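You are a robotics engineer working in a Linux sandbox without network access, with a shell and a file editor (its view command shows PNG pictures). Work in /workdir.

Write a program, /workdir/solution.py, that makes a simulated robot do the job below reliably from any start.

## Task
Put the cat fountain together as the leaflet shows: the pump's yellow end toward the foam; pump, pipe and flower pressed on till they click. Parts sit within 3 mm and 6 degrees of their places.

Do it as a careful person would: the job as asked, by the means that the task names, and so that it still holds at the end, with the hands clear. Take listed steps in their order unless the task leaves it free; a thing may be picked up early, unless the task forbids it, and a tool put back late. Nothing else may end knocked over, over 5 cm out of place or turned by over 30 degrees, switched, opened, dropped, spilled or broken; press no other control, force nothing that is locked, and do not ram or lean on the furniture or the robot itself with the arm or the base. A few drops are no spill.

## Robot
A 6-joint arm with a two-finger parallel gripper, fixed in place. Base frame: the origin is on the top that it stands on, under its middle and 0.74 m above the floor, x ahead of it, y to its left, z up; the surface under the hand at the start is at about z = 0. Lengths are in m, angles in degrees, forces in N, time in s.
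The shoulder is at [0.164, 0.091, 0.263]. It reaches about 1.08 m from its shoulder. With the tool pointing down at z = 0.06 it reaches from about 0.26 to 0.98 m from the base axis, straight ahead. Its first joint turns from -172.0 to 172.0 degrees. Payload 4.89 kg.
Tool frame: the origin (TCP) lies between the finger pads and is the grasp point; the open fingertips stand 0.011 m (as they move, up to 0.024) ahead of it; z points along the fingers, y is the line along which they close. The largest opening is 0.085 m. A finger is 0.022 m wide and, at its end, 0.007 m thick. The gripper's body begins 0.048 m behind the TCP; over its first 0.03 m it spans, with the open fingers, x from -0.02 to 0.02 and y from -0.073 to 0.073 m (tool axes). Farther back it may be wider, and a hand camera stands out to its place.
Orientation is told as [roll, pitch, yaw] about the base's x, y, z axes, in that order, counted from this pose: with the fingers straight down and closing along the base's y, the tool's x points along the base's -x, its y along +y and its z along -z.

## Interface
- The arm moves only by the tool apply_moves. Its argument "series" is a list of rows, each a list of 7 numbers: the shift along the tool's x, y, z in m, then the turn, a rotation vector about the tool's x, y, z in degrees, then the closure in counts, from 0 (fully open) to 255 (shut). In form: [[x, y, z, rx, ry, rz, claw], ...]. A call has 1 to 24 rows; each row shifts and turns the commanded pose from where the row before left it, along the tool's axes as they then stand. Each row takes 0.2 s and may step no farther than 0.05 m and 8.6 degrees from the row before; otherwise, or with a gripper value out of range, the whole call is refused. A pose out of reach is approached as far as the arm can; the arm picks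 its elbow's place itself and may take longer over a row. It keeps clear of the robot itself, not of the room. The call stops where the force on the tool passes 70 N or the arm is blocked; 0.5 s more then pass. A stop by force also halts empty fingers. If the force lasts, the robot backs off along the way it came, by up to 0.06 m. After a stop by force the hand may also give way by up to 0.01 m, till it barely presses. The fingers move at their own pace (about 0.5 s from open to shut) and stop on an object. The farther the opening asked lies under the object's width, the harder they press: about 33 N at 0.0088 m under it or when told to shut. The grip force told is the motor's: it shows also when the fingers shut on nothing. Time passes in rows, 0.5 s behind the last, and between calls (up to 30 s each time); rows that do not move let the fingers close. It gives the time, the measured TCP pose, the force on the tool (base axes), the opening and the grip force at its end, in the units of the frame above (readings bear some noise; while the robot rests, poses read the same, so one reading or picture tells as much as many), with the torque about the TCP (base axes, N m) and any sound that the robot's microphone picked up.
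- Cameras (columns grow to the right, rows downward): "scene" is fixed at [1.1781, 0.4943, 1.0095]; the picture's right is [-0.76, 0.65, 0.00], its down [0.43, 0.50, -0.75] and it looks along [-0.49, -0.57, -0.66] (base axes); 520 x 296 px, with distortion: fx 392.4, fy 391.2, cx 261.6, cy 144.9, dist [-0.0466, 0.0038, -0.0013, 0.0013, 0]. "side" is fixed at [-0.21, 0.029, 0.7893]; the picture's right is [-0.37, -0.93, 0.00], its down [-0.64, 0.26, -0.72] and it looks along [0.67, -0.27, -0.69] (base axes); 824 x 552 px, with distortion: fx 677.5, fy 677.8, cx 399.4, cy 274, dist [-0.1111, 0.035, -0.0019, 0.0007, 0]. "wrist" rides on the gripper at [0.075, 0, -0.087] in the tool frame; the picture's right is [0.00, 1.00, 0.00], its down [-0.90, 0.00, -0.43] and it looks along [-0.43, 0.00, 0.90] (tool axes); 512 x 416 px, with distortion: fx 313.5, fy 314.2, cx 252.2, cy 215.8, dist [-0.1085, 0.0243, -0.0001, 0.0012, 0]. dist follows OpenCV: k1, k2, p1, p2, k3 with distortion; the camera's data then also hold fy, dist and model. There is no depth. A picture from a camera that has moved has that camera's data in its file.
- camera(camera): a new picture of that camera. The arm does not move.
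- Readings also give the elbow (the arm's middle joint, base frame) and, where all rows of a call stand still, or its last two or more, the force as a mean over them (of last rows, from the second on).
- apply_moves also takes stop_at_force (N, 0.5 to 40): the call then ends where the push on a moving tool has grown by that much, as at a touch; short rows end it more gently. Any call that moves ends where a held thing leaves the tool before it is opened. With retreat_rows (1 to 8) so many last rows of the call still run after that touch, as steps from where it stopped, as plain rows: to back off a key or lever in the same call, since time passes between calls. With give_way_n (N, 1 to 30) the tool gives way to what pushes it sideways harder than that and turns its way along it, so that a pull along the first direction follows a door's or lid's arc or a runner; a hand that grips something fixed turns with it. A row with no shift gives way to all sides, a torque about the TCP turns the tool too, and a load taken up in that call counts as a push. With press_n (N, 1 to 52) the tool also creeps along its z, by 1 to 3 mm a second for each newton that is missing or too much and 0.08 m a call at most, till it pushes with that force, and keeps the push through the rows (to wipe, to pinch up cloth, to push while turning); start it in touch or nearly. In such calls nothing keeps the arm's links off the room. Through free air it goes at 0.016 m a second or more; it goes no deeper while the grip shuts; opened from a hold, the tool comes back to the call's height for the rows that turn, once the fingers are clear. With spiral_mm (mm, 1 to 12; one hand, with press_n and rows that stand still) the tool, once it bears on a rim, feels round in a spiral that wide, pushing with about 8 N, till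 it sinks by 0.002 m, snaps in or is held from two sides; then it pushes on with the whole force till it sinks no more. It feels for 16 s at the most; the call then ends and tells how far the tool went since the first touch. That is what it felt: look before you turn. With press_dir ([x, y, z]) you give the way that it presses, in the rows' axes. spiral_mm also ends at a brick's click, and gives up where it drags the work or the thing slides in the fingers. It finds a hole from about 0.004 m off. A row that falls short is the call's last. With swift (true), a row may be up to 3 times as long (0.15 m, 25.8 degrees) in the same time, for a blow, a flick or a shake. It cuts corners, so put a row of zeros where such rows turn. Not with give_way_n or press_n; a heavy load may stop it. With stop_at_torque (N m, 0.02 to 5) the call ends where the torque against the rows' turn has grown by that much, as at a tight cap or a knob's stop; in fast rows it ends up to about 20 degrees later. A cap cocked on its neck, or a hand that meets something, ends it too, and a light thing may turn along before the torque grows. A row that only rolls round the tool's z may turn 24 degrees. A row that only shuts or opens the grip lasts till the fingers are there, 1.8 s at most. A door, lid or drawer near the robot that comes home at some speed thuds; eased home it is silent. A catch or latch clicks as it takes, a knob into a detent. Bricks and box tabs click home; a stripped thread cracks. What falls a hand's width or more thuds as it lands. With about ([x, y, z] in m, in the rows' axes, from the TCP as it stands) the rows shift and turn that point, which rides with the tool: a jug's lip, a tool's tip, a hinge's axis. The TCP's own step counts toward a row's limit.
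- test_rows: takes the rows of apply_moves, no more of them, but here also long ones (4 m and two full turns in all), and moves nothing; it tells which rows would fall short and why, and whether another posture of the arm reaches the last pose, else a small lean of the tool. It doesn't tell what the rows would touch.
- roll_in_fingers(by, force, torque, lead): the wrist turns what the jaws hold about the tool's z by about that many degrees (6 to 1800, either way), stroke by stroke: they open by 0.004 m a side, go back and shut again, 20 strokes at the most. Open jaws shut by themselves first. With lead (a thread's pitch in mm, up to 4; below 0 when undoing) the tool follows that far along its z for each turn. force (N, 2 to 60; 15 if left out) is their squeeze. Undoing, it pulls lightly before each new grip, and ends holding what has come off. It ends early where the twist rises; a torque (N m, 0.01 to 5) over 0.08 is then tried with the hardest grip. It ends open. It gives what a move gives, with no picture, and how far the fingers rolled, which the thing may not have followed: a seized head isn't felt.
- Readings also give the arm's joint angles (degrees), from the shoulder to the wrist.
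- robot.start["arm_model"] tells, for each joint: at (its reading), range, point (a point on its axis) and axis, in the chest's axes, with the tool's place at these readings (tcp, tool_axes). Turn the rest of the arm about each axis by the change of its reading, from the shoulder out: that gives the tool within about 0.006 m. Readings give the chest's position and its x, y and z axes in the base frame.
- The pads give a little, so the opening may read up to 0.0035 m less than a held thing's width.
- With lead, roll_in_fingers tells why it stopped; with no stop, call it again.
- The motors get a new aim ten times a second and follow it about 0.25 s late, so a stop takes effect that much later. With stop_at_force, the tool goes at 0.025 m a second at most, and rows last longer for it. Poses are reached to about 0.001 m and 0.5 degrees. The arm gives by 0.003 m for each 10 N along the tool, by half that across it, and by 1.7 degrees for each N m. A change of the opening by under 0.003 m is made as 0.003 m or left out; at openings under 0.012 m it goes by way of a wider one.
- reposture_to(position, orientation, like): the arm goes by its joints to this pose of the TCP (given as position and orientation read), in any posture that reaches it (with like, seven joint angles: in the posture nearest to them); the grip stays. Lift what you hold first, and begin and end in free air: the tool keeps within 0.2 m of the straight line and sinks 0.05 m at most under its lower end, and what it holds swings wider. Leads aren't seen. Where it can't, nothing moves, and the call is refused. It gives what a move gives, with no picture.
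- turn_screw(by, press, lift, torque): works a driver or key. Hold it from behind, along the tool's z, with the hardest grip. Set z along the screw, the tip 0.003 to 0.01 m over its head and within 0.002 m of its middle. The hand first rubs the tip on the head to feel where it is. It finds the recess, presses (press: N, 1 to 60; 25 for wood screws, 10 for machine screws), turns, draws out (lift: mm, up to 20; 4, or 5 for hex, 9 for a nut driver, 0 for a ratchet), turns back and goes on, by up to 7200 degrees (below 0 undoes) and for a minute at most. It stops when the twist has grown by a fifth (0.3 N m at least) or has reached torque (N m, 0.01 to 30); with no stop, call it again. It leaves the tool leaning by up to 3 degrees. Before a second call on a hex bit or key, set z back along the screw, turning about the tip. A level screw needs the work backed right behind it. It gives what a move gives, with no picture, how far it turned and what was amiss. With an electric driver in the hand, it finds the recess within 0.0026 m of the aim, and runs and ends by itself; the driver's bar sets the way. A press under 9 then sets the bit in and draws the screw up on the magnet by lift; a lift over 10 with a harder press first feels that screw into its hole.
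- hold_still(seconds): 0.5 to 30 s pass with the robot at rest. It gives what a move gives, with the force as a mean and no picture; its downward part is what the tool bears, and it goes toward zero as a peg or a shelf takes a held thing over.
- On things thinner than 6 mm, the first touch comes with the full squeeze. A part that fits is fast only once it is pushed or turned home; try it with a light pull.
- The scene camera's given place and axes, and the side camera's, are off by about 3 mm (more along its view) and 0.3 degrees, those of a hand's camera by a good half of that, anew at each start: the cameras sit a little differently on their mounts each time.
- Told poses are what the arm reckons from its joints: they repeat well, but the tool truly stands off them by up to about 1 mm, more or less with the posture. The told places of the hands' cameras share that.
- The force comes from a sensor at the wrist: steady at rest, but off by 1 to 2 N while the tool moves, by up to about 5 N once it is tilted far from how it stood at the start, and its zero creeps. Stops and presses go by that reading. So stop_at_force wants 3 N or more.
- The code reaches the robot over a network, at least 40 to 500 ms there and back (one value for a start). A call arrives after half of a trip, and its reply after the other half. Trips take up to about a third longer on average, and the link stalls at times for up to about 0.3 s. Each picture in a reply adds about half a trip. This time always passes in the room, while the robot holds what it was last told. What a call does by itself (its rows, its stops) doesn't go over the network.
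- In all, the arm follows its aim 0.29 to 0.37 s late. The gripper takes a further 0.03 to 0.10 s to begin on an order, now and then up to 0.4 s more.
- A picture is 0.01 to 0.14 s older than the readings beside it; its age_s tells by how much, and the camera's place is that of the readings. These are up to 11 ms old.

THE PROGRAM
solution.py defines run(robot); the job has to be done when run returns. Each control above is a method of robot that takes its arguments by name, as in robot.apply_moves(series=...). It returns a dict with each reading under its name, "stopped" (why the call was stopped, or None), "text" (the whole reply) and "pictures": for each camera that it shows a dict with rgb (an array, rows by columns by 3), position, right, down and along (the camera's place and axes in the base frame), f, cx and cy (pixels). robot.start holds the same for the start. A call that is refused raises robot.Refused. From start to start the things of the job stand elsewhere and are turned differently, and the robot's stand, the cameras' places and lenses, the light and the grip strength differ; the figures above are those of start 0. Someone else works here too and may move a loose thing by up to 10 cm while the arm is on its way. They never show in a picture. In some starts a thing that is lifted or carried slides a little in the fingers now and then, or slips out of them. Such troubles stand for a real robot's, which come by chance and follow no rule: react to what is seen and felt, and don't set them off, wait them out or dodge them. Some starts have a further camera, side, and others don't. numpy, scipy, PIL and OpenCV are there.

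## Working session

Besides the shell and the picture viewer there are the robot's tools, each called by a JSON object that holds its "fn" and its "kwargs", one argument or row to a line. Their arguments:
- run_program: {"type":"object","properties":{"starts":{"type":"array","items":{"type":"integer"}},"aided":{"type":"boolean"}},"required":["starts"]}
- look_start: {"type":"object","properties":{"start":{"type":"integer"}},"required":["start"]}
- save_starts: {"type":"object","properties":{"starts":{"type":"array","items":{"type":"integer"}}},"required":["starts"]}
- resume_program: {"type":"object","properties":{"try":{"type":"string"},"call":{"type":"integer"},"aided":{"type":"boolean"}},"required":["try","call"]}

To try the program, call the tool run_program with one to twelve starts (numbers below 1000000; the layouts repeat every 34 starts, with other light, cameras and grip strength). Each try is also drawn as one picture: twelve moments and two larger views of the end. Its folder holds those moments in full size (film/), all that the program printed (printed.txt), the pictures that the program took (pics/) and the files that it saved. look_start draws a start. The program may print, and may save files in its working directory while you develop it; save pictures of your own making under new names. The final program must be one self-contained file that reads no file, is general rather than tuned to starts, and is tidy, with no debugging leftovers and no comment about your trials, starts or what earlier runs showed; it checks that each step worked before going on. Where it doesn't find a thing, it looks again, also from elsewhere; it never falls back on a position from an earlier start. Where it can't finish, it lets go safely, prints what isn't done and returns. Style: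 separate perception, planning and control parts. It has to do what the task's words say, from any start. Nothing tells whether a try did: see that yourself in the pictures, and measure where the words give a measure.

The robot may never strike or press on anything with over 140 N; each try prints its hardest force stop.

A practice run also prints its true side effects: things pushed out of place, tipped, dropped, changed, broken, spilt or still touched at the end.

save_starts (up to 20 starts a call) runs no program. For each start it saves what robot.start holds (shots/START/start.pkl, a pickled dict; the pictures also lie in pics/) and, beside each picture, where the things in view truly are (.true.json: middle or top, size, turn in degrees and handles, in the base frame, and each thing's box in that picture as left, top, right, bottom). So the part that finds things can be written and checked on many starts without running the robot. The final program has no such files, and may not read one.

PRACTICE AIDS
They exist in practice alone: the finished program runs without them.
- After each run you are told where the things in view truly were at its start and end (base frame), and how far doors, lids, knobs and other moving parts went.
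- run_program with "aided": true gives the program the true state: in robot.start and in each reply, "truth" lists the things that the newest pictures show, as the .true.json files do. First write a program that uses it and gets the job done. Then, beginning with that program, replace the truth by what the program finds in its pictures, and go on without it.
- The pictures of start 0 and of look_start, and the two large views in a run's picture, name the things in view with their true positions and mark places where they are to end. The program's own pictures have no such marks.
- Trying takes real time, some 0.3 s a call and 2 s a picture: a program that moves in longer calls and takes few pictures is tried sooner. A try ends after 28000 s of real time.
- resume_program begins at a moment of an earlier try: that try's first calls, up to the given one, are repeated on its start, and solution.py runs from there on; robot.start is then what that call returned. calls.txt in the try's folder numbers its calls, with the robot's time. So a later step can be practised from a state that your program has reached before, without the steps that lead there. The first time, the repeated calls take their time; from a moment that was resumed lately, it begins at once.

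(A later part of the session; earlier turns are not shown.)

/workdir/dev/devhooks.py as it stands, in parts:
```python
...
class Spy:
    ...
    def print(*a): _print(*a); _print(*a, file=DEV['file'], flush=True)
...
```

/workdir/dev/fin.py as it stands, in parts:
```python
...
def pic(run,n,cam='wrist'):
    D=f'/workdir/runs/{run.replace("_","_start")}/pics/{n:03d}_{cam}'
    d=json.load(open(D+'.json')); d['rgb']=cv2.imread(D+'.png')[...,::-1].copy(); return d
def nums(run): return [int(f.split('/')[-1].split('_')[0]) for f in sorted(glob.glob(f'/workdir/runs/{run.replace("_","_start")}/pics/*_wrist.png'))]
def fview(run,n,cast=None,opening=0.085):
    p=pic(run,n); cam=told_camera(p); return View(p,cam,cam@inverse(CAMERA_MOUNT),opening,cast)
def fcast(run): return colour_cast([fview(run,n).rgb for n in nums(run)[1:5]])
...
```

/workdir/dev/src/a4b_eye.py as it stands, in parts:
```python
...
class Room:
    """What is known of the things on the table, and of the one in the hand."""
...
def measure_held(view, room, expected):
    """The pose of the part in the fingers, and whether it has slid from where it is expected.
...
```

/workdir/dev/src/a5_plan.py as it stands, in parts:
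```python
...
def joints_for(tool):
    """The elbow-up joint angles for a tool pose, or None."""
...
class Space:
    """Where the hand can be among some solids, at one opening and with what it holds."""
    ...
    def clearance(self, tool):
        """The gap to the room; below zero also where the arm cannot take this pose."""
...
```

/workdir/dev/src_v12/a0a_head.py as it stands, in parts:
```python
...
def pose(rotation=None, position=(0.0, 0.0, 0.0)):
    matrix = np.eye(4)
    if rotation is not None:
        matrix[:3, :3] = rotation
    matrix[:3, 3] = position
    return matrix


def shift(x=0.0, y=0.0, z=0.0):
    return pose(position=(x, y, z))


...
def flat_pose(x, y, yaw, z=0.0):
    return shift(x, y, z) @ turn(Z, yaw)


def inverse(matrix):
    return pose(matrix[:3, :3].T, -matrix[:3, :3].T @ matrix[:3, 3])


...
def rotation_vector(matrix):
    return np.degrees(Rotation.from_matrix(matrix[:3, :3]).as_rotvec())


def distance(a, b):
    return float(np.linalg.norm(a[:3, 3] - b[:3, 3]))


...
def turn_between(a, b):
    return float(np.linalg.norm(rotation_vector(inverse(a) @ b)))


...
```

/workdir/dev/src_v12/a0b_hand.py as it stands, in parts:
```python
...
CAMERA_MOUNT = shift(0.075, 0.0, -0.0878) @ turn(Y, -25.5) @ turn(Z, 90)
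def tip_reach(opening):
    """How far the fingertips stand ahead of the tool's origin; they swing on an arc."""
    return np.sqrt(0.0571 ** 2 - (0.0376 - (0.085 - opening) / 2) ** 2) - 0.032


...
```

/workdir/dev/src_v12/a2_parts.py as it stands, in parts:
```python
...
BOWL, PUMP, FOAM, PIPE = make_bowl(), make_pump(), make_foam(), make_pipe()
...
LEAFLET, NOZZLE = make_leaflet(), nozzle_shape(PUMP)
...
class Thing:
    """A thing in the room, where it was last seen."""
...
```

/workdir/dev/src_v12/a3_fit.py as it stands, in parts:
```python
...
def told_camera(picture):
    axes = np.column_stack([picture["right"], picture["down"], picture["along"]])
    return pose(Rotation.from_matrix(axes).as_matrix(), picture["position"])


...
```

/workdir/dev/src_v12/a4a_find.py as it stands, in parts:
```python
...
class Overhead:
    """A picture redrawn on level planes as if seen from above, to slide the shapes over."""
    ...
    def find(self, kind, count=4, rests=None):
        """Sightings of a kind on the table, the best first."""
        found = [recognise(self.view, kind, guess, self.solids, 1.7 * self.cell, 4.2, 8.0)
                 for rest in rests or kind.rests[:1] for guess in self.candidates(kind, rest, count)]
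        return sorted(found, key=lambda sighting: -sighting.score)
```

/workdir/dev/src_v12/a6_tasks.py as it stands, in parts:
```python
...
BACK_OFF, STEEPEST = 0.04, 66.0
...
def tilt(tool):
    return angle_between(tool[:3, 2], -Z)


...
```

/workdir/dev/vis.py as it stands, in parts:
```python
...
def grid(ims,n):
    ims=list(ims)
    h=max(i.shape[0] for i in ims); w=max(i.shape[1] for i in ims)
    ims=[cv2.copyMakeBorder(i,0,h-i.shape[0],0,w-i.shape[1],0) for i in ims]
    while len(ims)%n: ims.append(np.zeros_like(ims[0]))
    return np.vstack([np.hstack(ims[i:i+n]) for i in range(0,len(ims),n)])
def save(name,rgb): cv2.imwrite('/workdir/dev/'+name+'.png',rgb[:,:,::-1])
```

```bash
cd /workdir/dev; grep -v '#dev$' src/a9_job.py
```

```text
# ======================================================================================
# Control: the job
# ======================================================================================

# Where a part is tried over its seat, one after the other: x, y and yaw.
AROUND = ((0, 1), (0, -1), (1, 0), (-1, 0), (0.7, 0.7), (-0.7, -0.7), (0.7, -0.7), (-0.7, 0.7))
RINGS = ((0.0, 1, 0.0), (0.0007, 4, 0.0), (0.0008, 4, 0.3), (0.0016, 8, -0.3), (0.0027, 8, 0.0))
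TRIALS = [(size * x, size * y, yaw) for size, count, yaw in RINGS for x, y in AROUND[:count]]


class Job:
    """Fetches and fits the parts one after the other, and mends what goes wrong."""

    ATTEMPTS = 12

    def __init__(self, robot):
        self.arm = Arm(robot)
        self.scout = Scout(robot, self.arm)
        self.room = None
        self.done = []
        self.grasp = None      # the tool in the held part's frame, as last known for sure
        self.origin = None     # where the part in work was last on the table
        self.banned = []       # tool poses at which taking or leaving a part has failed
        self.stops = []        # the stopovers that the part in work has made

    def assemble(self):
        self.arm.set_opening(WIDEST, wait=False)
        self.scout.find_room()
        self.room = self.scout.room
        self.persist("bowl", self.scout.measure_bowl)
        self.persist("parts", lambda: self.scout.search(self.room.bowl.pose[:3, 3], 0.5))
        for step in STEPS:
            self.origin, self.banned, self.stops = self.room.bowl.pose, [], []
            self.persist(step.name, lambda: self.carry_out(step))
            self.done.append(step.name)

    def persist(self, name, action):
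        for _ in range(self.ATTEMPTS):
            try:
                return action()
            except Setback as setback:
                print(f"{name}: {setback}")
                self.recover()
        raise Setback(f"gave up on the {name}")

    def carry_out(self, step):
        self.fit(step)
        if step.kind.knob:
            self.press_home(step)
        if step.kind is FLOWER:
            self.turn_square(step)

    def fit(self, step):
        """Brings a step's part to its seat, by way of stopovers where that is needed."""
        for _ in range(4):
            if step.name in self.room.seated:
                return
            thing = self.locate(step.kind)
            transfer, direct = plan_transfer(self.room, thing, step, self.banned, self.stops)
            if transfer is None:
                self.make_room(thing)
                raise Setback("there is no way to take the part there")
            self.take(thing, transfer)
            try:
                if direct:
                    return self.insert(step, transfer.target)
                self.put_down(transfer.target)
                self.stops.append(transfer.target)
            except Blocked:
                self.banned.append(transfer.target @ transfer.hold.tool)
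                raise
        raise Setback("the part does not come to lie as it should")

    def make_room(self, thing):
        """For a part that cannot be taken: moves aside what crowds it, plans less warily, and looks for it anew."""
        room = self.room
        other, transfer = plan_clearing(room, thing)
        if other:
            self.take(other, transfer)
            self.put_down(transfer.target)
        elif room.berth < 0.003:
            self.scout.phantoms.append(thing)
        self.origin, self.banned, room.berth = thing.pose, [], max(0.002, room.berth - 0.005)
        room.loose.remove(thing)

    def locate(self, kind):
        """The nearest part of a kind. If none is found, the whole table is looked over afresh."""
        room = self.room
        if kind in room.missing():
            self.scout.search(self.origin[:3, 3], 0.15, kind)
        if not any(thing.kind is kind for thing in room.loose):
            room.loose, self.scout.phantoms = [], []
            room.fallen.add(kind)
            self.scout.search(self.origin[:3, 3], 0.5)
        things = [thing for thing in room.loose if thing.kind is kind]
        if not things:
            raise Setback("the part was not found")
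        thing = min(things, key=lambda thing: distance(thing.pose, self.origin))
        return self.scout.examine(thing) if kind.tumbles and kind in room.fallen and not thing.perched else thing

    # Taking a part

    def take(self, thing, transfer):
        arm, scout, room, hold = self.arm, self.scout, self.room, transfer.hold
        self.origin, rise = thing.pose, rise_from(room, thing)
        arm.set_opening(transfer.opening, wait=False)
        space, pick = scout.space(), thing.pose @ hold.tool
        back = next((back for back in (0.11, 0.08, 0.06) if space.least_clearance(
            pick @ shift(z=-back), pick @ shift(z=-BACK_OFF)) > 0.002), BACK_OFF)
        self.banned.append(pick)
        scout.travel(pick @ shift(z=-back))
        scout.confirm(thing)
        for _ in range(3):
            arm.move(thing.pose @ hold.tool @ shift(z=-BACK_OFF))
            if scout.confirm(thing):
                break
        self.origin, pick = thing.pose, thing.pose @ hold.tool
        arm.move(pick @ shift(z=0.005 - BACK_OFF))
        if arm.feel(pick, 6.0, 0.005):
            arm.move(pick @ shift(z=-BACK_OFF))
            raise Setback("the fingers met something")
        arm.set_opening(0.62 * hold.width if thing.kind.soft else 0.0)
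        if not self.grips(thing.kind, hold):
            arm.set_opening(transfer.opening)
            arm.move(pick @ shift(z=-BACK_OFF))
            raise Setback("the fingers did not close on the part")
        self.banned.pop()
        room.loose.remove(thing)
        miss = inverse(pick) @ arm.tool
        self.grasp = hold.tool @ shift(miss[0, 3], 0.0, miss[2, 3]) @ turn(Y, rotation_vector(miss)[1])
        room.held, room.hold, thing.perched = thing, hold._replace(tool=self.grasp), False
        arm.follow(plan_lift(scout.space(), arm.aim, rise))
        self.check_hold()

    def grips(self, kind, hold):
        if kind.soft:
            return self.arm.opening > self.arm.asked_opening() + 0.0008
        return abs(self.arm.opening - hold.width + 0.001) < 0.004

    def check_hold(self):
        """Measures the part in the fingers and gives the picture; it is a setback if the part is gone."""
        room, view = self.room, self.scout.shoot()
        found, slid = measure_held(view, room, view.tool @ inverse(self.grasp))
        if slid or found.score < 0.25:
            self.arm.wait()
        if not self.grips(room.held.kind, room.hold):
            self.origin = room.held.pose
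            self.abandon()
            raise Setback("the part has left the fingers")
        if found.score >= 0.25:
            room.held.pose = found.pose
            room.hold = room.hold._replace(tool=inverse(found.pose) @ view.tool)
            swing = turn_between(self.grasp, room.hold.tool)
            self.grasp = room.hold.tool if slid else self.grasp
            if swing > 22:
                raise Setback("the part has swung round in the fingers")
        return view

    def abandon(self):
        """Gives up the held part. What is still between the fingers is first lowered on to what is beneath it."""
        arm, room = self.arm, self.room
        room.fallen.add(room.held.kind)
        room.held = None
        if arm.opening > arm.asked_opening() + 0.002:
            for _ in range(8):
                if arm.feel(raised(arm.aim, -0.04)):
                    break
            arm.set_opening(arm.opening + 0.012)
        arm.move(plan_retreat(self.scout.space(), arm.aim))

    # Putting it down

    def let_go(self, opening):
        arm, room, thing = self.arm, self.room, self.room.held
        thing.pose = arm.tool @ inverse(room.hold.tool)
        arm.set_opening(opening)
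        room.held = None
        return thing

    def put_down(self, place):
        """Leaves the held part on the table, at this place if it can be, else at a free one nearby."""
        arm, room, kind = self.arm, self.room, self.room.held.kind
        place, opening = plan_release(room.hold, resting_sites(room, kind, place))
        if place is None:
            raise Setback("there is no place to put the part down")
        self.scout.travel(lifted(place @ room.hold.tool))
        self.check_hold()
        arm.move(raised(place, 0.012) @ room.hold.tool)
        arm.feel(raised(place, -0.008) @ room.hold.tool, 4.0, 0.002)
        thing = self.let_go(opening)
        thing.pose = self.origin = place
        room.loose.append(thing)
        arm.move(arm.aim @ shift(z=-BACK_OFF), 0.015)

    def insert(self, step, planned):
        """Carries the held part over its seat, feeds it in, lets go and looks at the result."""
        arm, room, kind = self.arm, self.room, step.kind
        variant = inverse(room.seat(step)) @ planned
        hover = hover_height(kind, planned)
        self.scout.travel(plan_peek(self.scout.space(), kind, raised(planned, hover), room.hold))
        self.check_both(rough=True)
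        arm.move(raised(room.seat(step) @ variant, hover) @ room.hold.tool)
        level = kind.entry
        for trial in TRIALS:
            arm.move(raised(room.seat(step) @ variant, level + 0.008) @ room.hold.tool)
            self.check_both()
            seat = room.seat(step) @ variant
            _, opening = plan_release(room.hold, [seat_site(room, step, seat, room.obstacles())])
            if opening is None:
                raise Blocked("the part cannot go in as it is held")
            clicks = arm.clicks
            level = self.feed(kind, seat @ flat_pose(*trial), level + 0.003)
            if level is None:
                break
        else:
            raise Blocked("the part does not go in")
        if kind.knob and arm.clicks == clicks and tilt(arm.aim) < 15:
            arm.press_till_click(38.0, 0.004)
        thing = self.let_go(opening)
        thing.clicked = arm.clicks > clicks
        room.loose.append(thing)
        arm.move(arm.aim @ shift(z=-BACK_OFF), 0.015)
        self.inspect(step, thing)

    def check_both(self, rough=False):
        """Measures the held part and the bowl in one picture."""
        if not self.scout.track_fountain(self.check_hold(), rough):
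            raise Blocked("the bowl does not show where it stood")

    def feed(self, kind, seat, height):
        """Lowers the held part from this height. Gives None if it goes in, else the height at which it catches."""
        arm, hold = self.arm, self.room.hold
        arm.move(raised(seat, height) @ hold.tool)
        for force in kind.pushes:
            touched = arm.feel(raised(seat, -0.006) @ hold.tool, force, 0.001 if kind.soft else 0.002)
            error = inverse(seat) @ arm.tool @ inverse(hold.tool)
            if not touched:
                raise Blocked("the part has not met its seat")
            if error[2, 3] < (0.0035 if kind.knob else 0.0024):
                return None
        if not kind.large:
            return kind.entry
        self.check_hold()  # a large part swings in the fingers where its edge catches
        return float(np.clip(error[2, 3], 0.003, kind.entry))

    def inspect(self, step, thing):
        """Looks at a part that was left in the bowl, and records it as seated if it is."""
        arm, room = self.arm, self.room
        if self.scout.space().least_clearance(arm.aim, raised(arm.aim, 0.04)) > 0.002:
            arm.move(raised(arm.aim, 0.04))
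        view = self.scout.shoot()
        flat = measure_flat(view, room, thing, nearest_variant(step.kind, room.seat(step), thing.pose))
        askew = measure_askew([view], thing, room.screens(thing))
        room.loose.remove(thing)
        room.seated[step.name], thing.pose = thing, flat.pose
        self.scout.track_fountain(view)
        thing.pose = nearest_variant(step.kind, flat.pose, room.bowl.pose)
        needed = max(0.25, (0.95 if step.kind.large else 0.7) * askew.score)
        sits = any(found.score > needed and room.is_seat(step, found.pose) for found in (flat, askew))
        if not sits and not thing.clicked:
            room.unseat(step, askew.pose)
            raise Setback("the part does not sit right")

    def press_home(self, step):
        """Presses on a part that has not clicked yet with the shut fingertips."""
        arm, thing = self.arm, self.room.seated[step.name]
        if thing.clicked:
            return
        tool = plan_press(self.room, thing)
        if tool is None:
            raise Setback("the fingertips cannot get at the part")
        self.scout.travel(raised(tool, 0.03))
        arm.set_opening(0.0)
        clicks = arm.clicks
        arm.move(raised(tool, 0.008))
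        if arm.feel(raised(tool, -0.006)) and arm.clicks == clicks:
            arm.press_till_click(45.0, 0.005)
        thing.clicked = arm.clicks > clicks
        if thing.clicked and step.base:
            thing.pose = nearest_variant(step.kind, self.room.seat(step), thing.pose)
        arm.move(raised(tool, 0.03), 0.01)
        arm.set_opening(0.05, wait=False)
        self.scout.review_fountain()
        if not thing.clicked:
            self.room.unseat(step, thing.pose)
            raise Setback("the part has not clicked")

    def turn_square(self, step):
        """A round joint clicks at any angle, so the part is turned afterwards if it is not square with the bowl."""
        arm, room, thing = self.arm, self.room, self.room.seated[step.name]
        view = self.scout.review_fountain()
        seat = nearest_variant(step.kind, room.seat(step), thing.pose)
        thing.pose = max((measure_flat(view, room, thing, seat @ turn(Z, yaw)) for yaw in (0, -20, 20)),
                         key=lambda found: found.score).pose
        seat = pose(nearest_variant(step.kind, seat, thing.pose)[:3, :3], thing.pose[:3, 3])
        if turn_between(seat, thing.pose) < 3:
            return
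        source, target = (Site(step.kind, where, room.obstacles(thing), 0.001) for where in (thing.pose, seat))
        transfer = best_transfer(step.kind.holds, source, [target])
        if transfer is None:
            raise Setback("the fingers cannot get at the part")
        arm.set_opening(transfer.opening, wait=False)
        self.scout.travel(thing.pose @ transfer.hold.tool @ shift(z=-BACK_OFF))
        if not arm.feel(thing.pose @ transfer.hold.tool, 6.0, 0.005):
            arm.set_opening(0.0)
            arm.move(seat @ transfer.hold.tool)
            arm.set_opening(transfer.opening)
        arm.move(arm.aim @ shift(z=-BACK_OFF), 0.015)
        raise Setback("the part sat crooked")

    # After a setback

    def recover(self):
        """Gets the hand empty and clear again."""
        for _ in range(4):
            try:
                if self.room.held:
                    self.check_hold()
                    rise = rise_from(self.room, self.room.held)
                    if rise:
                        self.arm.move(raised(self.arm.aim, rise), 0.01)
                    self.put_down(self.origin)
                    self.scout.review_fountain()
                if self.scout.space().clearance(self.arm.aim) < 0.01:
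                    self.arm.move(plan_retreat(self.scout.space(), self.arm.aim))
                return
            except Setback as setback:
                print(f"then: {setback}")
        raise Setback("the hand could not be freed")

    def finish(self):
        """Lets go of what is still held, low over whatever is beneath it, and draws the hand back."""
        arm = self.arm
        try:
            if self.room and self.room.held:
                self.abandon()
            if self.room and self.scout.space().least_clearance(arm.aim, raised(arm.aim, 0.08)) > 0:
                arm.move(raised(arm.aim, 0.08))
        except Setback as setback:
            print(f"drawing back: {setback}")


def run(robot):
    job = Job(robot)
    try:
        job.assemble()
    except (Setback, robot.Refused) as reason:
        print(f"Stopped: {reason}")
    job.finish()
    undone = [step.name for step in STEPS if step.name not in job.done]
    print("Not done: " + ", ".join(undone) if undone else "The fountain is put together.")
```

```bash
cd /workdir/dev; cat fin.py; python3 - <<'E'
from fin import *
r='049_155'
print(nums(r)[-12:])
ns=nums(r)[-8:]
save('a',grid([pic(r,n)['rgb'] if isinstance(pic(r,n),dict) else pic(r,n) for n in ns[:4]],4))
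E
```

```text
import sys,json; A=sys.argv; sys.argv=['x']
from vw import *
def pic(run,n,cam='wrist'):
    D=f'/workdir/runs/{run.replace("_","_start")}/pics/{n:03d}_{cam}'
    d=json.load(open(D+'.json')); d['rgb']=cv2.imread(D+'.png')[...,::-1].copy(); return d
def nums(run): return [int(f.split('/')[-1].split('_')[0]) for f in sorted(glob.glob(f'/workdir/runs/{run.replace("_","_start")}/pics/*_wrist.png'))]
def fview(run,n,cast=None,opening=0.085):
    p=pic(run,n); cam=told_camera(p); return View(p,cam,cam@inverse(CAMERA_MOUNT),opening,cast)
def fcast(run): return colour_cast([fview(run,n).rgb for n in nums(run)[1:5]])
def zoom(v,point,label,half=45,f=3):
    u=v.project(np.array(point,float)); im=cv2.getRectSubPix(gam(v.rgb,0.7),(2*half,2*half),tuple(map(float,u)))
    im=cv2.resize(im,None,fx=f,fy=f,interpolation=cv2.INTER_CUBIC); cv2.putText(im,label,(3,14),0,.5,(255,0,0),2); return im
[76, 82, 84, 88, 95, 98, 100, 106, 108, 109, 110, 111]
```

```bash
cd /workdir/dev; grep -v '#dev$' src/a6_tasks.py
```

```text
# ======================================================================================
# Planning: holds, stopovers and viewpoints
# ======================================================================================

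BACK_OFF, STEEPEST = 0.04, 66.0
Grip = namedtuple("Grip", "cost opening")
Transfer = namedtuple("Transfer", "cost hold target opening")


def tilt(tool):
    return angle_between(tool[:3, 2], -Z)


def is_near(a, b):
    return distance(a, b) < 0.011 and turn_between(a, b) < 12


def lifted(tool):
    """Just clear of the table, and back the way that the hand came."""
    return raised(tool, 0.012) @ shift(z=-0.02)


def hover_height(kind, seat):
    """How far over its seat a part is measured before it goes in."""
    return max(kind.entry + 0.025, 0.095 - seat[2, 3])


def rise_from(room, thing):
    """How far a part has to go straight up to be out of the bowl; None for one on the table."""
    inside = (np.abs((inverse(room.bowl.pose) @ thing.pose)[:2, 3]) < (0.1, 0.075)).all()
    return hover_height(thing.kind, thing.pose) if inside else None


class Site:
    """A part at one pose among other solids: how the hand can take it there, or leave it."""

    def __init__(self, kind, where, solids, rise=None, spares=(0.018, 0.012, 0.007), open_side=np.zeros(3)):
        self.where, self.rise, self.spares, self.open_side = where, rise, spares, open_side
        self.solids, self.own = solids, Thing(kind, where).solids()
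        self.spaces, self.grips = {}, {}
        self.banned = []  # tool poses that have failed

    def _fits(self, hold, opening):
        tool = self.where @ hold.tool
        if any(is_near(tool, other) for other in self.banned):
            return False
        if opening not in self.spaces:
            self.spaces[opening] = Space(self.solids + self.own, opening), Space(self.solids, opening)
        beside, holding = self.spaces[opening]
        shut = tool @ shift(z=tip_reach(hold.width) - tip_reach(opening))
        return (beside.least_clearance(shut, tool @ shift(z=-BACK_OFF)) > 0.001
                and holding.least_clearance(tool, raised(tool, self.rise) if self.rise else lifted(tool)) > 0.001)

    def grip(self, hold):
        """The widest opening that fits for this hold and what it costs, or None."""
        if id(hold) not in self.grips:
            tool, grip = self.where @ hold.tool, None
            if tilt(tool) < STEEPEST and self._fits(hold, hold.width + self.spares[-1]):
                spare = next(spare for spare in self.spares if self._fits(hold, hold.width + spare))
                _, _, elbow, _, _, roll = joints_for(tool)
                strain = max(0.0, 1 - elbow / 20) + 0.2 * (roll / 170) ** 4
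                cost = (tilt(tool) / 45) ** 2 + 40 * (self.spares[0] - spare) + strain
                grip = Grip(cost + 0.3 * max(0.0, -tool[:3, 0] @ self.open_side), hold.width + spare)
            self.grips[id(hold)] = grip
        return self.grips[id(hold)]


def from_above(holds, poses):
    """The holds in which the hand comes from above on a part in one of these poses."""
    return [hold for hold in holds if any(tilt(where @ hold.tool) < STEEPEST for where in poses)]


def best_transfer(holds, source, targets, limit=np.inf):
    """The cheapest way to take a part from one site to one of some others, or None."""
    def least_cost(hold, site):
        return hold.cost + (tilt(source.where @ hold.tool) / 45) ** 2 + 1.5 * (tilt(site.where @ hold.tool) / 45) ** 2

    best = None
    for least, hold, site in sorted(((least_cost(hold, site), hold, site) for hold in holds for site in targets),
                                    key=lambda option: option[0]):
        if least >= (best.cost if best else limit):
            break
        take = source.grip(hold)
        leave = take and site.grip(hold)
        if leave:
            swing = abs(joints_for(source.where @ hold.tool)[5] - joints_for(site.where @ hold.tool)[5])
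            cost = hold.cost + take.cost + 1.5 * leave.cost + swing / 900
            if cost < (best.cost if best else limit):
                best = Transfer(cost, hold, site.where, take.opening)
    return best


def stopovers(kind, rest, source, solids, spots):
    """Sites on the bare table where a part can be put down in this rest pose, the handiest first."""
    room = Bodies(solids + STAND)
    points = outline_points(kind)
    places = []
    for spot, yaw in itertools.product(spots, range(0, 360, 30)):
        where = flat_pose(*spot, yaw) @ rest
        gap = room.gap(np.c_[moved(where, points), np.zeros(len(points))])
        if gap > 0.02:
            awkward = abs(np.linalg.norm(spot - SHOULDER[:2]) - 0.55)
            places.append((distance(source, where) + 2 * awkward - 3 * min(gap, 0.08), len(places), where))
    return [Site(kind, where, solids, spares=(0.012, 0.007)) for *_, where in sorted(places)]


def resting_sites(room, kind, place):
    """Sites to put a part down: this place if it is a free one on the table, then others near it, then any rest."""
    rest, solids = kind.rest_like(place), room.obstacles()
    if abs(place[2, 3] - rest[2, 3]) < 0.0025 and room.has_space_for(Thing(kind, place)):
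        yield Site(kind, place, solids, spares=(0.012, 0.007))
    for rest in [rest] + kind.rests + kind.tumbles:
        yield from stopovers(kind, rest, place, solids, room.spots())


def seat_site(room, step, where, solids):
    """A seat as a site. The camera sees it best from the side away from the bowl's middle."""
    outward = unit(room.bowl.pose[:3, :2] @ step.seat[:2, 3])
    return Site(step.kind, where, solids, hover_height(step.kind, where), (0.01, 0.006), outward)


def plan_transfer(room, thing, step, banned, stops):
    """How to bring a part to its seat, and True; where no one hold does it well, to a stopover, and False.

    A small perched part also goes by way of the table, as its tilt cannot be seen well enough.
    Each of the stops that the part has made already makes a dearer hold good enough, and is not made again.
    """
    kind, solids = thing.kind, room.obstacles(thing)
    source = Site(kind, thing.pose, solids, rise_from(room, thing))
    seats = [seat_site(room, step, where, solids) for where in variants(kind, room.seat(step))]
    for site in [source] + seats:
        site.banned = banned
    direct = best_transfer(kind.holds, source, seats)
    if direct and direct.cost < kind.fair_cost + 0.5 * len(stops) and (kind.large or not thing.perched):
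        return direct, True
    takers = [hold for hold in kind.holds if source.grip(hold)]
    givers = [hold for hold in kind.holds if any(site.grip(hold) for site in seats)]
    sites = stopovers(kind, kind.rests[0], thing.pose, solids, room.spots())[:150] if takers and givers else []
    sites = [site for site in sites if not any(is_near(site.where, stop) for stop in stops)]
    for site in sites:
        site.banned = banned
    setters = from_above(takers, kind.rests[:1])
    for limit, site in itertools.product((kind.fair_cost, direct.cost - 0.5 if direct else np.inf), sites):
        first = best_transfer(setters, source, [site])
        if first and best_transfer(givers, site, seats, limit):
            return first, False
    if sites and not direct:
        return plan_righting(kind, takers, source, seats + sites[:24], solids, room.spots()), False
    return direct, True


def plan_righting(kind, takers, source, goals, solids, spots):
    """A first move for a tumbled part: to more room, or half way over, so that the next one can set it upright."""
    for rest in [kind.rest_like(source.where)] + kind.tumbles:
        setters = from_above(takers, variants(kind, rest))
        righters = from_above(from_above(kind.holds, [rest]), kind.rests)
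        for site in stopovers(kind, rest, source.where, solids, spots)[:60] if setters and righters else []:
            twins = [Site(kind, where, solids, spares=site.spares) for where in variants(kind, site.where)]
            first = best_transfer(setters, source, twins)
            if first and best_transfer(righters, site, goals):
                return first
    return None


def plan_clearing(room, thing):
    """A loose part that crowds this one, and how to move it aside; None and None if there is none to move."""
    points = moved(thing.pose, outline_points(thing.kind))
    gaps = {other: min(solid.gaps(points).min() for solid in other.solids())
            for other in room.loose if other is not thing}
    for other in sorted((other for other in gaps if gaps[other] < 0.035), key=gaps.get):
        kind, solids = other.kind, room.obstacles(other)
        spots = room.spots()
        spots = spots[np.linalg.norm(spots - thing.middle()[:2], axis=1) > thing.kind.radius + kind.radius + 0.06]
        sites = stopovers(kind, kind.rest_like(other.pose), other.pose, solids, spots)[:24]
        transfer = best_transfer(kind.holds, Site(kind, other.pose, solids), sites)
        if transfer:
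            return other, transfer
    return None, None


def plan_lift(space, tool, rise):
    """The way up from a pick: out of the bowl, or, where there is room, above all that lies about."""
    if rise:
        return straight(tool, raised(tool, rise), 0.006)
    tops = [raised(lifted(tool), height) for height in (0.045, 0.025)]
    top = next((top for top in tops if space.least_clearance(lifted(tool), top) > 0.004), None)
    way = straight(tool, raised(tool, 0.012), 0.006) + [lifted(tool)]
    return way if top is None else way + straight(lifted(tool), top, 0.025)


def plan_retreat(space, tool):
    """The way out of close quarters: back along the fingers, or upward where that is barred."""
    goals = [tool @ shift(z=-BACK_OFF), raised(tool, BACK_OFF), tool]
    return max(goals, key=lambda goal: min(space.clearance(goal), 0.002))


def plan_peek(space, kind, where, hold):
    """The tool's pose over the bowl. A part as wide as the bowl is held aside, so that the bowl still shows."""
    tool = where @ hold.tool
    camera = (hold.tool @ CAMERA_MOUNT)[:3, 3] * (1, 1, 0)
    overhang = (outline_points(kind) @ unit(camera)).max() - np.linalg.norm(camera)
    asides = [where @ shift(*(-unit(camera) * (gap + 0.8 * max(0.0, overhang)))) @ hold.tool
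              for gap in (0.035, 0.016) if kind.tray]
    return next((aside for aside in asides if space.least_clearance(aside, tool) > 0.003), tool)


def plan_release(hold, sites):
    """The first of these sites at which a part held this way can be let go, and the opening for it."""
    for site in sites:
        grip = site.grip(hold)
        if grip:
            return site.where, grip.opening
    return None, None


def plan_press(room, thing):
    """The most upright pose in which the shut fingertips rest on a part's top, or None."""
    space = Space(room.obstacles(thing), 0.0)
    top = moved(thing.pose, (0.0, 0.0, thing.kind.knob))
    for lean in (0, 8, -8, 16, -16, 25, -25):
        tools = [flat_pose(*top[:2], yaw, top[2]) @ turn(Y, lean) @ POINTING_DOWN @ shift(z=-tip_reach(0.0))
                 for yaw in range(0, 360, 30)]
        tools = [tool for tool in tools if space.least_clearance(tool, raised(tool, 0.03)) > 0.003]
        if tools:
            return min(tools, key=lambda tool: abs(joints_for(tool)[5]))
    return None


def free_space(room, opening):
    """Where the hand can go, with what it holds."""
    if not room.held:
        return Space(room.obstacles(), opening)
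    return Space(room.obstacles(), room.hold.width, moved(inverse(room.hold.tool), outline_points(room.held.kind)))


def viewpoints(room, space, tool, point, span, subject, unlike, slant):
    """Tool poses whose camera sees a point from this far, the best first: near the tool, and unlike some others."""
    joints, screens, options = joints_for(tool), room.screens(subject), []
    patch = point + np.vstack([np.zeros(3), 0.035 * X, -0.035 * X, 0.035 * Y, -0.035 * Y])
    for yaw, lean in itertools.product(range(0, 360, 30), (0, 25, -20, 45)):
        gaze = flat_pose(*point[:2], yaw, point[2]) @ turn(Y, lean) @ POINTING_DOWN
        option = gaze @ inverse(CAMERA_MOUNT @ shift(z=span))
        if space.clearance(option) > 0.03:
            to_camera = inverse(option @ CAMERA_MOUNT)
            hidden = np.any([solid.at(to_camera).hides(moved(to_camera, patch)) for solid in screens], axis=0).mean()
            alike = sum(max(0.0, 100 - turn_between(option, other)) / 30 for other in unlike)
            cost = abs(lean - slant) / 60 + 5 * hidden + alike + np.abs(joints_for(option) - joints).max() / 200
            options.append((cost, len(options), option))
    return [option for *_, option in sorted(options)]


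class Coverage:
    """Which parts of the table are still to be looked at, those near a point first."""

    def __init__(self, room, near, spread):
        self.room, self.cells = room, room.cells(0.04)
        self.wanted = np.exp(-np.linalg.norm(self.cells[:, :2] - near[:2], axis=1) / spread)
        self.apart = spatial.distance.cdist(self.cells, self.cells)

    def next_point(self, span):
        """Where to look from this far, or None when all has been seen."""
        if (self.wanted > 0).mean() < 0.03:
            return None
        index = np.argmax(np.exp(-(2 * self.apart / span) ** 2) @ self.wanted * (0.3 + (self.wanted > 0)))
        self.wanted[self.apart[index] < 0.2 * span] = 0
        return self.cells[index] + 0.03 * Z

    def cover(self, view, span):
        seen = moved(inverse(view.camera), self.cells)
        screens = STAND + self.room.leaflet.solids() + (self.room.bowl.solids() if self.room.fallen else [])
        hidden = np.any([solid.hides(seen) for solid in view.blockers(screens)], axis=0)
        self.wanted[view.contains(view.pixels(seen), 35) & (seen[:, 2] < 1.45 * span) & ~hidden] = 0
```

```bash
cd /workdir/dev; ls ../runs/049_start155 ../runs/049_start155/pics | tail -40 | tr '\n' ' '; python3 - <<'E'
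from fin import *
r='049_155'
ns=nums(r)[-8:]
ims=[]
for n in ns:
    p=pic(r,n); im=p['rgb'].copy(); cv2.putText(im,str(n),(5,20),0,.7,(255,0,0),2); ims.append(im)
    t=told_camera(p)@inverse(CAMERA_MOUNT); print(n,np.round(t[:3,3],4),round(tilt(t),1),np.round(joints_for(t),1))
save('a',grid(ims,4))
E
grep -v '#dev$' src/a5_plan.py | sed -n 18,175p
```

```text
034_wrist.json 034_wrist.png 037_wrist.json 037_wrist.png 052_wrist.json 052_wrist.png 054_wrist.json 054_wrist.png 057_wrist.json 057_wrist.png 063_wrist.json 063_wrist.png 066_wrist.json 066_wrist.png 073_wrist.json 073_wrist.png 076_wrist.json 076_wrist.png 082_wrist.json 082_wrist.png 084_wrist.json 084_wrist.png 088_wrist.json 088_wrist.png 095_wrist.json 095_wrist.png 098_wrist.json 098_wrist.png 100_wrist.json 100_wrist.png 106_wrist.json 106_wrist.png 108_wrist.json 108_wrist.png 109_wrist.json 109_wrist.png 110_wrist.json 110_wrist.png 111_wrist.json 111_wrist.png 95 [ 0.25 -0.53  0.12] 0.1 [-84.2  25.1 111.2 136.2  90.1  93. ]
98 [ 0.52 -0.83  0.14] 16.8 [-71.6  68.1  33.3 115.3  80.4  90.6]
100 [ 0.54 -0.84  0.07] 16.8 [-70.6  76.8  25.6 116.8  81.2  94.2]
106 [ 0.54 -0.85  0.11] 17.3 [-70.4  76.4  21.  112.1  80.9  94.4]
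108 [ 0.54 -0.85  0.11] 17.3 [-70.4  76.3  21.1 112.2  80.9  94.4]
109 [ 0.54 -0.85  0.11] 17.3 [-70.4  76.3  21.1 112.2  80.9  94.4]
110 [ 0.54 -0.85  0.11] 17.3 [-70.4  76.3  21.1 112.2  80.9  94.4]
111 [ 0.54 -0.85  0.11] 17.3 [-70.4  76.3  21.1 112.2  80.9  94.4]


def joints_for(tool):
    """The elbow-up joint angles for a tool pose, or None."""
    ahead = tool[:3, 2]
    wrist = tool[:3, 3] - HAND_LENGTH * ahead - SHOULDER
    radius = np.hypot(wrist[0], wrist[1])
    if radius < SIDE_STEP + 0.01:
        return None
    pan = np.arctan2(wrist[1], wrist[0]) - np.arcsin(SIDE_STEP / radius)
    out, side = np.array([np.cos(pan), np.sin(pan), 0.0]), np.array([-np.sin(pan), np.cos(pan), 0.0])
    link = unit(cross(ahead, side))
    far, high = (wrist - WRIST_LINK * link) @ out, wrist[2] - WRIST_LINK * link[2]
    cosine = (far ** 2 + high ** 2 - UPPER_ARM ** 2 - FOREARM ** 2) / (2 * UPPER_ARM * FOREARM)
    if abs(cosine) > 1:
        return None
    elbow = np.arccos(cosine)
    lift = np.arctan2(far, high) - np.arctan2(FOREARM * np.sin(elbow), UPPER_ARM + FOREARM * cosine)
    pitch = lift + elbow + np.pi / 2 - np.arctan2(link @ out, link[2])
    roll = np.arctan2(cross(tool[:3, 0], link) @ ahead, -link @ tool[:3, 0])
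    return np.degrees([pan, lift, elbow, pitch, np.arccos(np.clip(ahead @ side, -1, 1)), roll])


def balls(start, end, radius, count):
    return np.c_[np.linspace(start, end, count), np.full(count, radius)]


def posture(joints):
    """The tool's pose, and the shoulder with the upper arm, the forearm and the wrist as balls."""
    pan, lift, elbow, pitch, swing, roll = np.radians(joints)
    out, side = np.array([np.cos(pan), np.sin(pan), 0.0]), np.array([-np.sin(pan), np.cos(pan), 0.0])
    upper, lower, link = (out * np.sin(angle) + Z * np.cos(angle)
                          for angle in (lift, lift + elbow, lift + elbow + np.pi / 2 - pitch))
    bend = SHOULDER + UPPER_ARM * upper
    end = bend + FOREARM * lower
    wrist = end + SIDE_STEP * side + WRIST_LINK * link
    ahead = side * np.cos(swing) + cross(side, link) * np.sin(swing)
    x = -link * np.cos(roll) - cross(ahead, link) * np.sin(roll)
    tool = pose(np.column_stack([x, cross(ahead, x), ahead]), wrist + HAND_LENGTH * ahead)
    near = np.vstack([balls(SHOULDER, SHOULDER + 0.16 * side, 0.06, 4), balls(SHOULDER - 0.1 * Z, SHOULDER, 0.06, 3),
                      balls(SHOULDER + 0.138 * side, bend + 0.138 * side, 0.052, 9)])
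    middle = np.vstack([balls(bend, bend + 0.138 * side, 0.06, 4),
                        balls(bend + 0.015 * side, end + 0.015 * side, 0.076, 9)])
    far = np.vstack([balls(end - 0.013 * side, end + 0.127 * side, 0.042, 4),
                     balls(wrist - 0.11 * link, wrist + 0.01 * link, 0.042, 4),
                     balls(wrist - 0.02 * ahead, wrist + 0.07 * ahead, 0.042, 3)])
    return tool, near, middle, far


class Bodies:
    """Many solids, to be measured against many balls at once."""

    def __init__(self, solids):
        self.normals = np.vstack([solid.normals for solid in solids])
        self.offsets = np.concatenate([solid.offsets for solid in solids])
        self.firsts = np.cumsum([0] + [len(solid.offsets) for solid in solids[:-1]])

    def gap(self, rows):
        gaps = np.maximum.reduceat(self.normals @ rows[:, :3].T - self.offsets[:, None], self.firsts)
        return float((gaps.min(axis=0) - rows[:, 3]).min())


def rows_between(start, goal, length=ROW_LENGTH):
    return max(distance(start, goal) / length, turn_between(start, goal) / ROW_TURN)


def straight(start, goal, length=ROW_LENGTH):
    """Poses along the straight line to the goal, one for each row."""
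    count = max(1, int(np.ceil(rows_between(start, goal, length))))
    return [between(start, goal, (index + 1) / count) for index in range(count)]


class Space:
    """Where the hand can be among some solids, at one opening and with what it holds."""

    STAND, POLE = Bodies(STAND), Bodies([POLE])

    def __init__(self, solids, opening, load=np.zeros((0, 3))):
        self.room = Bodies([TABLE] + solids)
        self.hand = np.vstack([hand_balls(opening), np.c_[load, np.zeros(len(load))]])

    def clearance(self, tool):
        """The gap to the room; below zero also where the arm cannot take this pose."""
        joints = joints_for(tool)
        if joints is None:
            return -1.0
        slack = 0.02 * min((joints - JOINTS_LOW).min(), (JOINTS_HIGH - joints).min())
        _, near, middle, far = posture(joints)
        hand = np.c_[moved(tool, self.hand[:, :3]), self.hand[:, 3]]
        outer = np.vstack([hand, far])
        own = min((spatial.distance.cdist(outer[:, :3], near[:, :3]) - outer[:, 3:] - near[:, 3]).min(),
                  self.STAND.gap(np.vstack([outer, middle])), self.POLE.gap(np.vstack([outer, middle, near])))
        thick = hand[:, 3] > 0
        return min(slack, 5 * (own - 0.014), self.room.gap(hand[~thick]),
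                   self.room.gap(np.vstack([hand[thick], far, middle])) - 0.008)

    def least_clearance(self, start, goal):
        least = self.clearance(start)
        for tool in straight(start, goal, 0.012):
            if least < 0:
                break
            least = min(least, self.clearance(tool))
        return least

    def _sweep(self, first, last, needed):
        """The poses of a move by the joints, one for each row, or None if it comes too close."""
        rough = [posture(joints)[0] for joints in np.linspace(first, last, 9)]
        rows = 8 * max(rows_between(a, b) for a, b in zip(rough, rough[1:]))
        tools = [posture(joints)[0] for joints in np.linspace(first, last, 2 * int(rows + 1) + 1)[1:]]
        if all(self.clearance(tool) >= needed(tool) for tool in tools[3::4] + tools):
            return tools[1::2]
        return None

    def route(self, start, goal):
        """A clear way to the goal, as direct as may be, or None."""
        return self._route(start, goal, 0.025) or self._route(start, goal, 0.008)

    def _route(self, start, goal, margin):
        ends = [(end, self.clearance(end) - 0.002) for end in (start, goal)]
        if ends[0][1] < -0.9 or ends[1][1] < -0.002:
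            return None

        def needed(tool):
            return min([margin] + [gap + 0.15 * distance(tool, end) for end, gap in ends])

        stops = [start, goal] + [via for via in detours(start) + detours(goal) if self.clearance(via) >= needed(via)]
        joints = [joints_for(stop) for stop in stops]
        lengths = np.array([[0.02 + distance(a, b) + turn_between(a, b) / 900 for a in stops] for b in stops])
        sweeps = {}
        while True:
            before = csgraph.dijkstra(lengths, indices=0, return_predecessors=True)[1]
            if before[1] < 0:
                return None
            legs = [(before[1], 1)]
            while legs[0][0] != 0:
                legs.insert(0, (before[legs[0][0]], legs[0][0]))
            for a, b in legs:
                sweeps[a, b] = sweeps.get((a, b)) or self._sweep(joints[a], joints[b], needed)
                if not sweeps[a, b]:
                    lengths[a, b] = 0
                    break
            else:
                return [tool for leg in legs for tool in sweeps[leg]]


def detours(tool):
    """Poses by which to leave or reach a tight one: higher up, farther back, aside, or upright at an easy radius."""
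    vias = [raised(tool, height) for height in (0.04, 0.09, 0.15)] + [tool @ shift(z=-back) for back in (0.05, 0.12)]
    vias += [shift(x, y, z) @ tool for x, y in circle(0.07, 6) for z in (0.01, 0.05)]
    joints = joints_for(tool)
    for lift, elbow in ((10.0, 122.0), (0.0, 112.0), (25.0, 85.0)):
        vias.append(posture([np.clip(joints[0], -90, 90), lift, elbow, lift + elbow, 90.0, joints[5]])[0])
    return vias
```

View /workdir/dev/a.png

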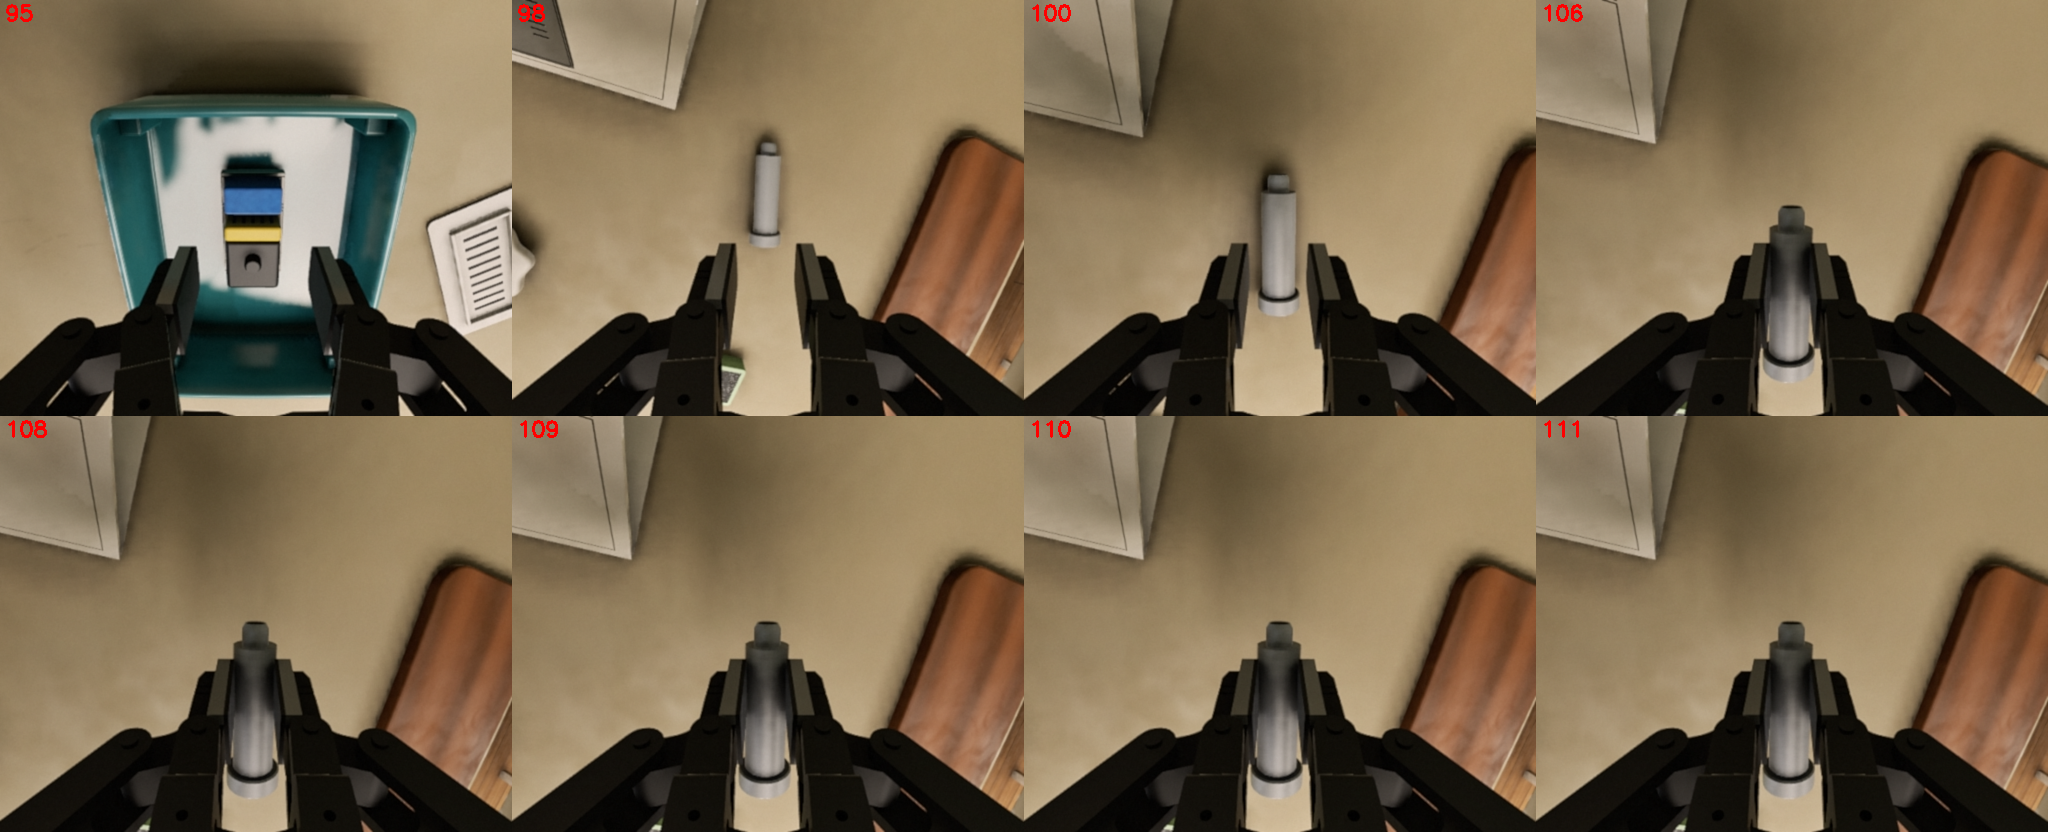

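```bash
cd /workdir/dev; grep -n "def pipe_holds" -A22 src/a2_parts.py; grep -n "^PIPE" -A8 src/a2_parts.py; grep -n "def tip_reach" -A25 src/a0b_hand.py; cat > t_155.py <<'E'
from fin import *
import sys
r='049_155'; cast=fcast(r)
bowl=Thing(BOWL,flat_pose(0.21,-0.536,3)); leaf=Thing(LEAFLET,flat_pose(0.676,-0.569,-90))
room=Room(bowl,leaf)
v=fview(r,100,cast,0.038)
fs=Overhead(v,(0.541,-0.857),0.1,0.0015,[]).find(PIPE,3,PIPE.rests)
f=max(fs,key=lambda f:f.score); print(f.score,np.round(f.pose[:3,3],4))
thing=Thing(PIPE,f.pose)
want=v.tool@shift(z=BACK_OFF)
best=min(PIPE.holds,key=lambda h:distance(thing.pose@h.tool,want)+turn_between(thing.pose@h.tool,want)/300)
print('hold',distance(thing.pose@best.tool,want),turn_between(thing.pose@best.tool,want),best.width,best.cost)
def tipgap(h,where):
    t=where@h.tool; sp=Space([],h.width+0.007); sh=t@shift(z=tip_reach(h.width)-tip_reach(h.width+0.007))
    return round(1e3*sp.clearance(sh),2), round(1e3*Space([],h.width).clearance(t),2)
print('planned gap',tipgap(best,thing.pose))
v2=fview(r,106,cast,0.0175)
room.held,room.hold=thing,best
found,slid=measure_held(v2,room,v2.tool@inverse(best.tool))
h2=best._replace(tool=inverse(found.pose)@v2.tool)
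d=inverse(best.tool)@h2.tool
print(found.score,slid,np.round(d[:3,3]*1e3,2),np.round(rotation_vector(d),1),'measured gap',tipgap(h2,thing.pose))
E
python3 t_155.py 2>&1 | tail
```

```text
11:def tip_reach(opening):
12-    """How far the fingertips stand ahead of the tool's origin; they swing on an arc."""
13-    return np.sqrt(0.0571 ** 2 - (0.0376 - (0.085 - opening) / 2) ** 2) - 0.032
14-
15-
16-def hand_balls(opening):
17-    """The hand as rows of x, y, z and radius in the tool's frame."""
18-    inner, tip = opening / 2, tip_reach(opening)
19-    outline = np.array([(0.02, 0.007, -0.06), (PAD, inner, tip - 0.0375), (PAD, inner, tip), (PAD, inner + 0.007, tip),
20-                        (0.0135, inner + 0.013, tip - 0.02), (0.0135, inner + 0.018, tip - 0.0375),
21-                        (0.0195, inner + 0.032, tip - 0.051), (0.02, 0.07, -0.075)])
22-    rail = np.vstack([np.linspace(a, b, 2 + int(np.linalg.norm(b - a) / 0.008)) for a, b in zip(outline, outline[1:])])
23-    fingers = np.vstack([rail * (x, y, 1) for x in (-1, 0, 1) for y in (-1, 1)])
24-    palm = [(0, 0, -0.068, 0.02), (0, 0, -0.1, 0.041), (0, 0, -0.13, 0.041), (0, 0, -0.16, 0.041)]
25-    camera = [(0.079, 0, -0.097, 0.03), (0.05, 0, -0.125, 0.025)]
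26-    return np.vstack([np.c_[fingers, np.zeros(len(fingers))], palm, camera])
27-
28-
29-def hand_solids(opening):
30-    """What the hand hides from its own camera, in the tool's frame."""
31-    inner, tip = opening / 2, tip_reach(opening)
32-    solids = [Solid.box((-0.04, -0.04, -0.2), (0.021, 0.04, -0.047))]
33-    for side in (-1, 1):
34-        solids.append(Solid.box((-0.0125, side * (inner - 0.0003), tip - 0.04),
35-                                (0.0125, side * (inner + 0.014), tip + 0.001)))
36-        solids.append(Solid.box((-0.02, side * (inner - 0.002), -0.08), (0.02, side * (inner + 0.033), tip - 0.036)))
0.5316733693279528 [ 0.5  -0.87  0.01]
hold 0.0016048057405696418 0.3226293445154932 0.018 1.0
planned gap (1.38, 2.23)
[0] held pipe slid-sag [ 0.76  0.55 -0.93] [-0.03 -0.26  1.25] [0.51 0.53 0.56 0.58 0.57]
0.5813403859359347 True [-0.98 -0.47  0.78] [ 0.2  0.3 -1.2] measured gap (0.37, 1.21)
```

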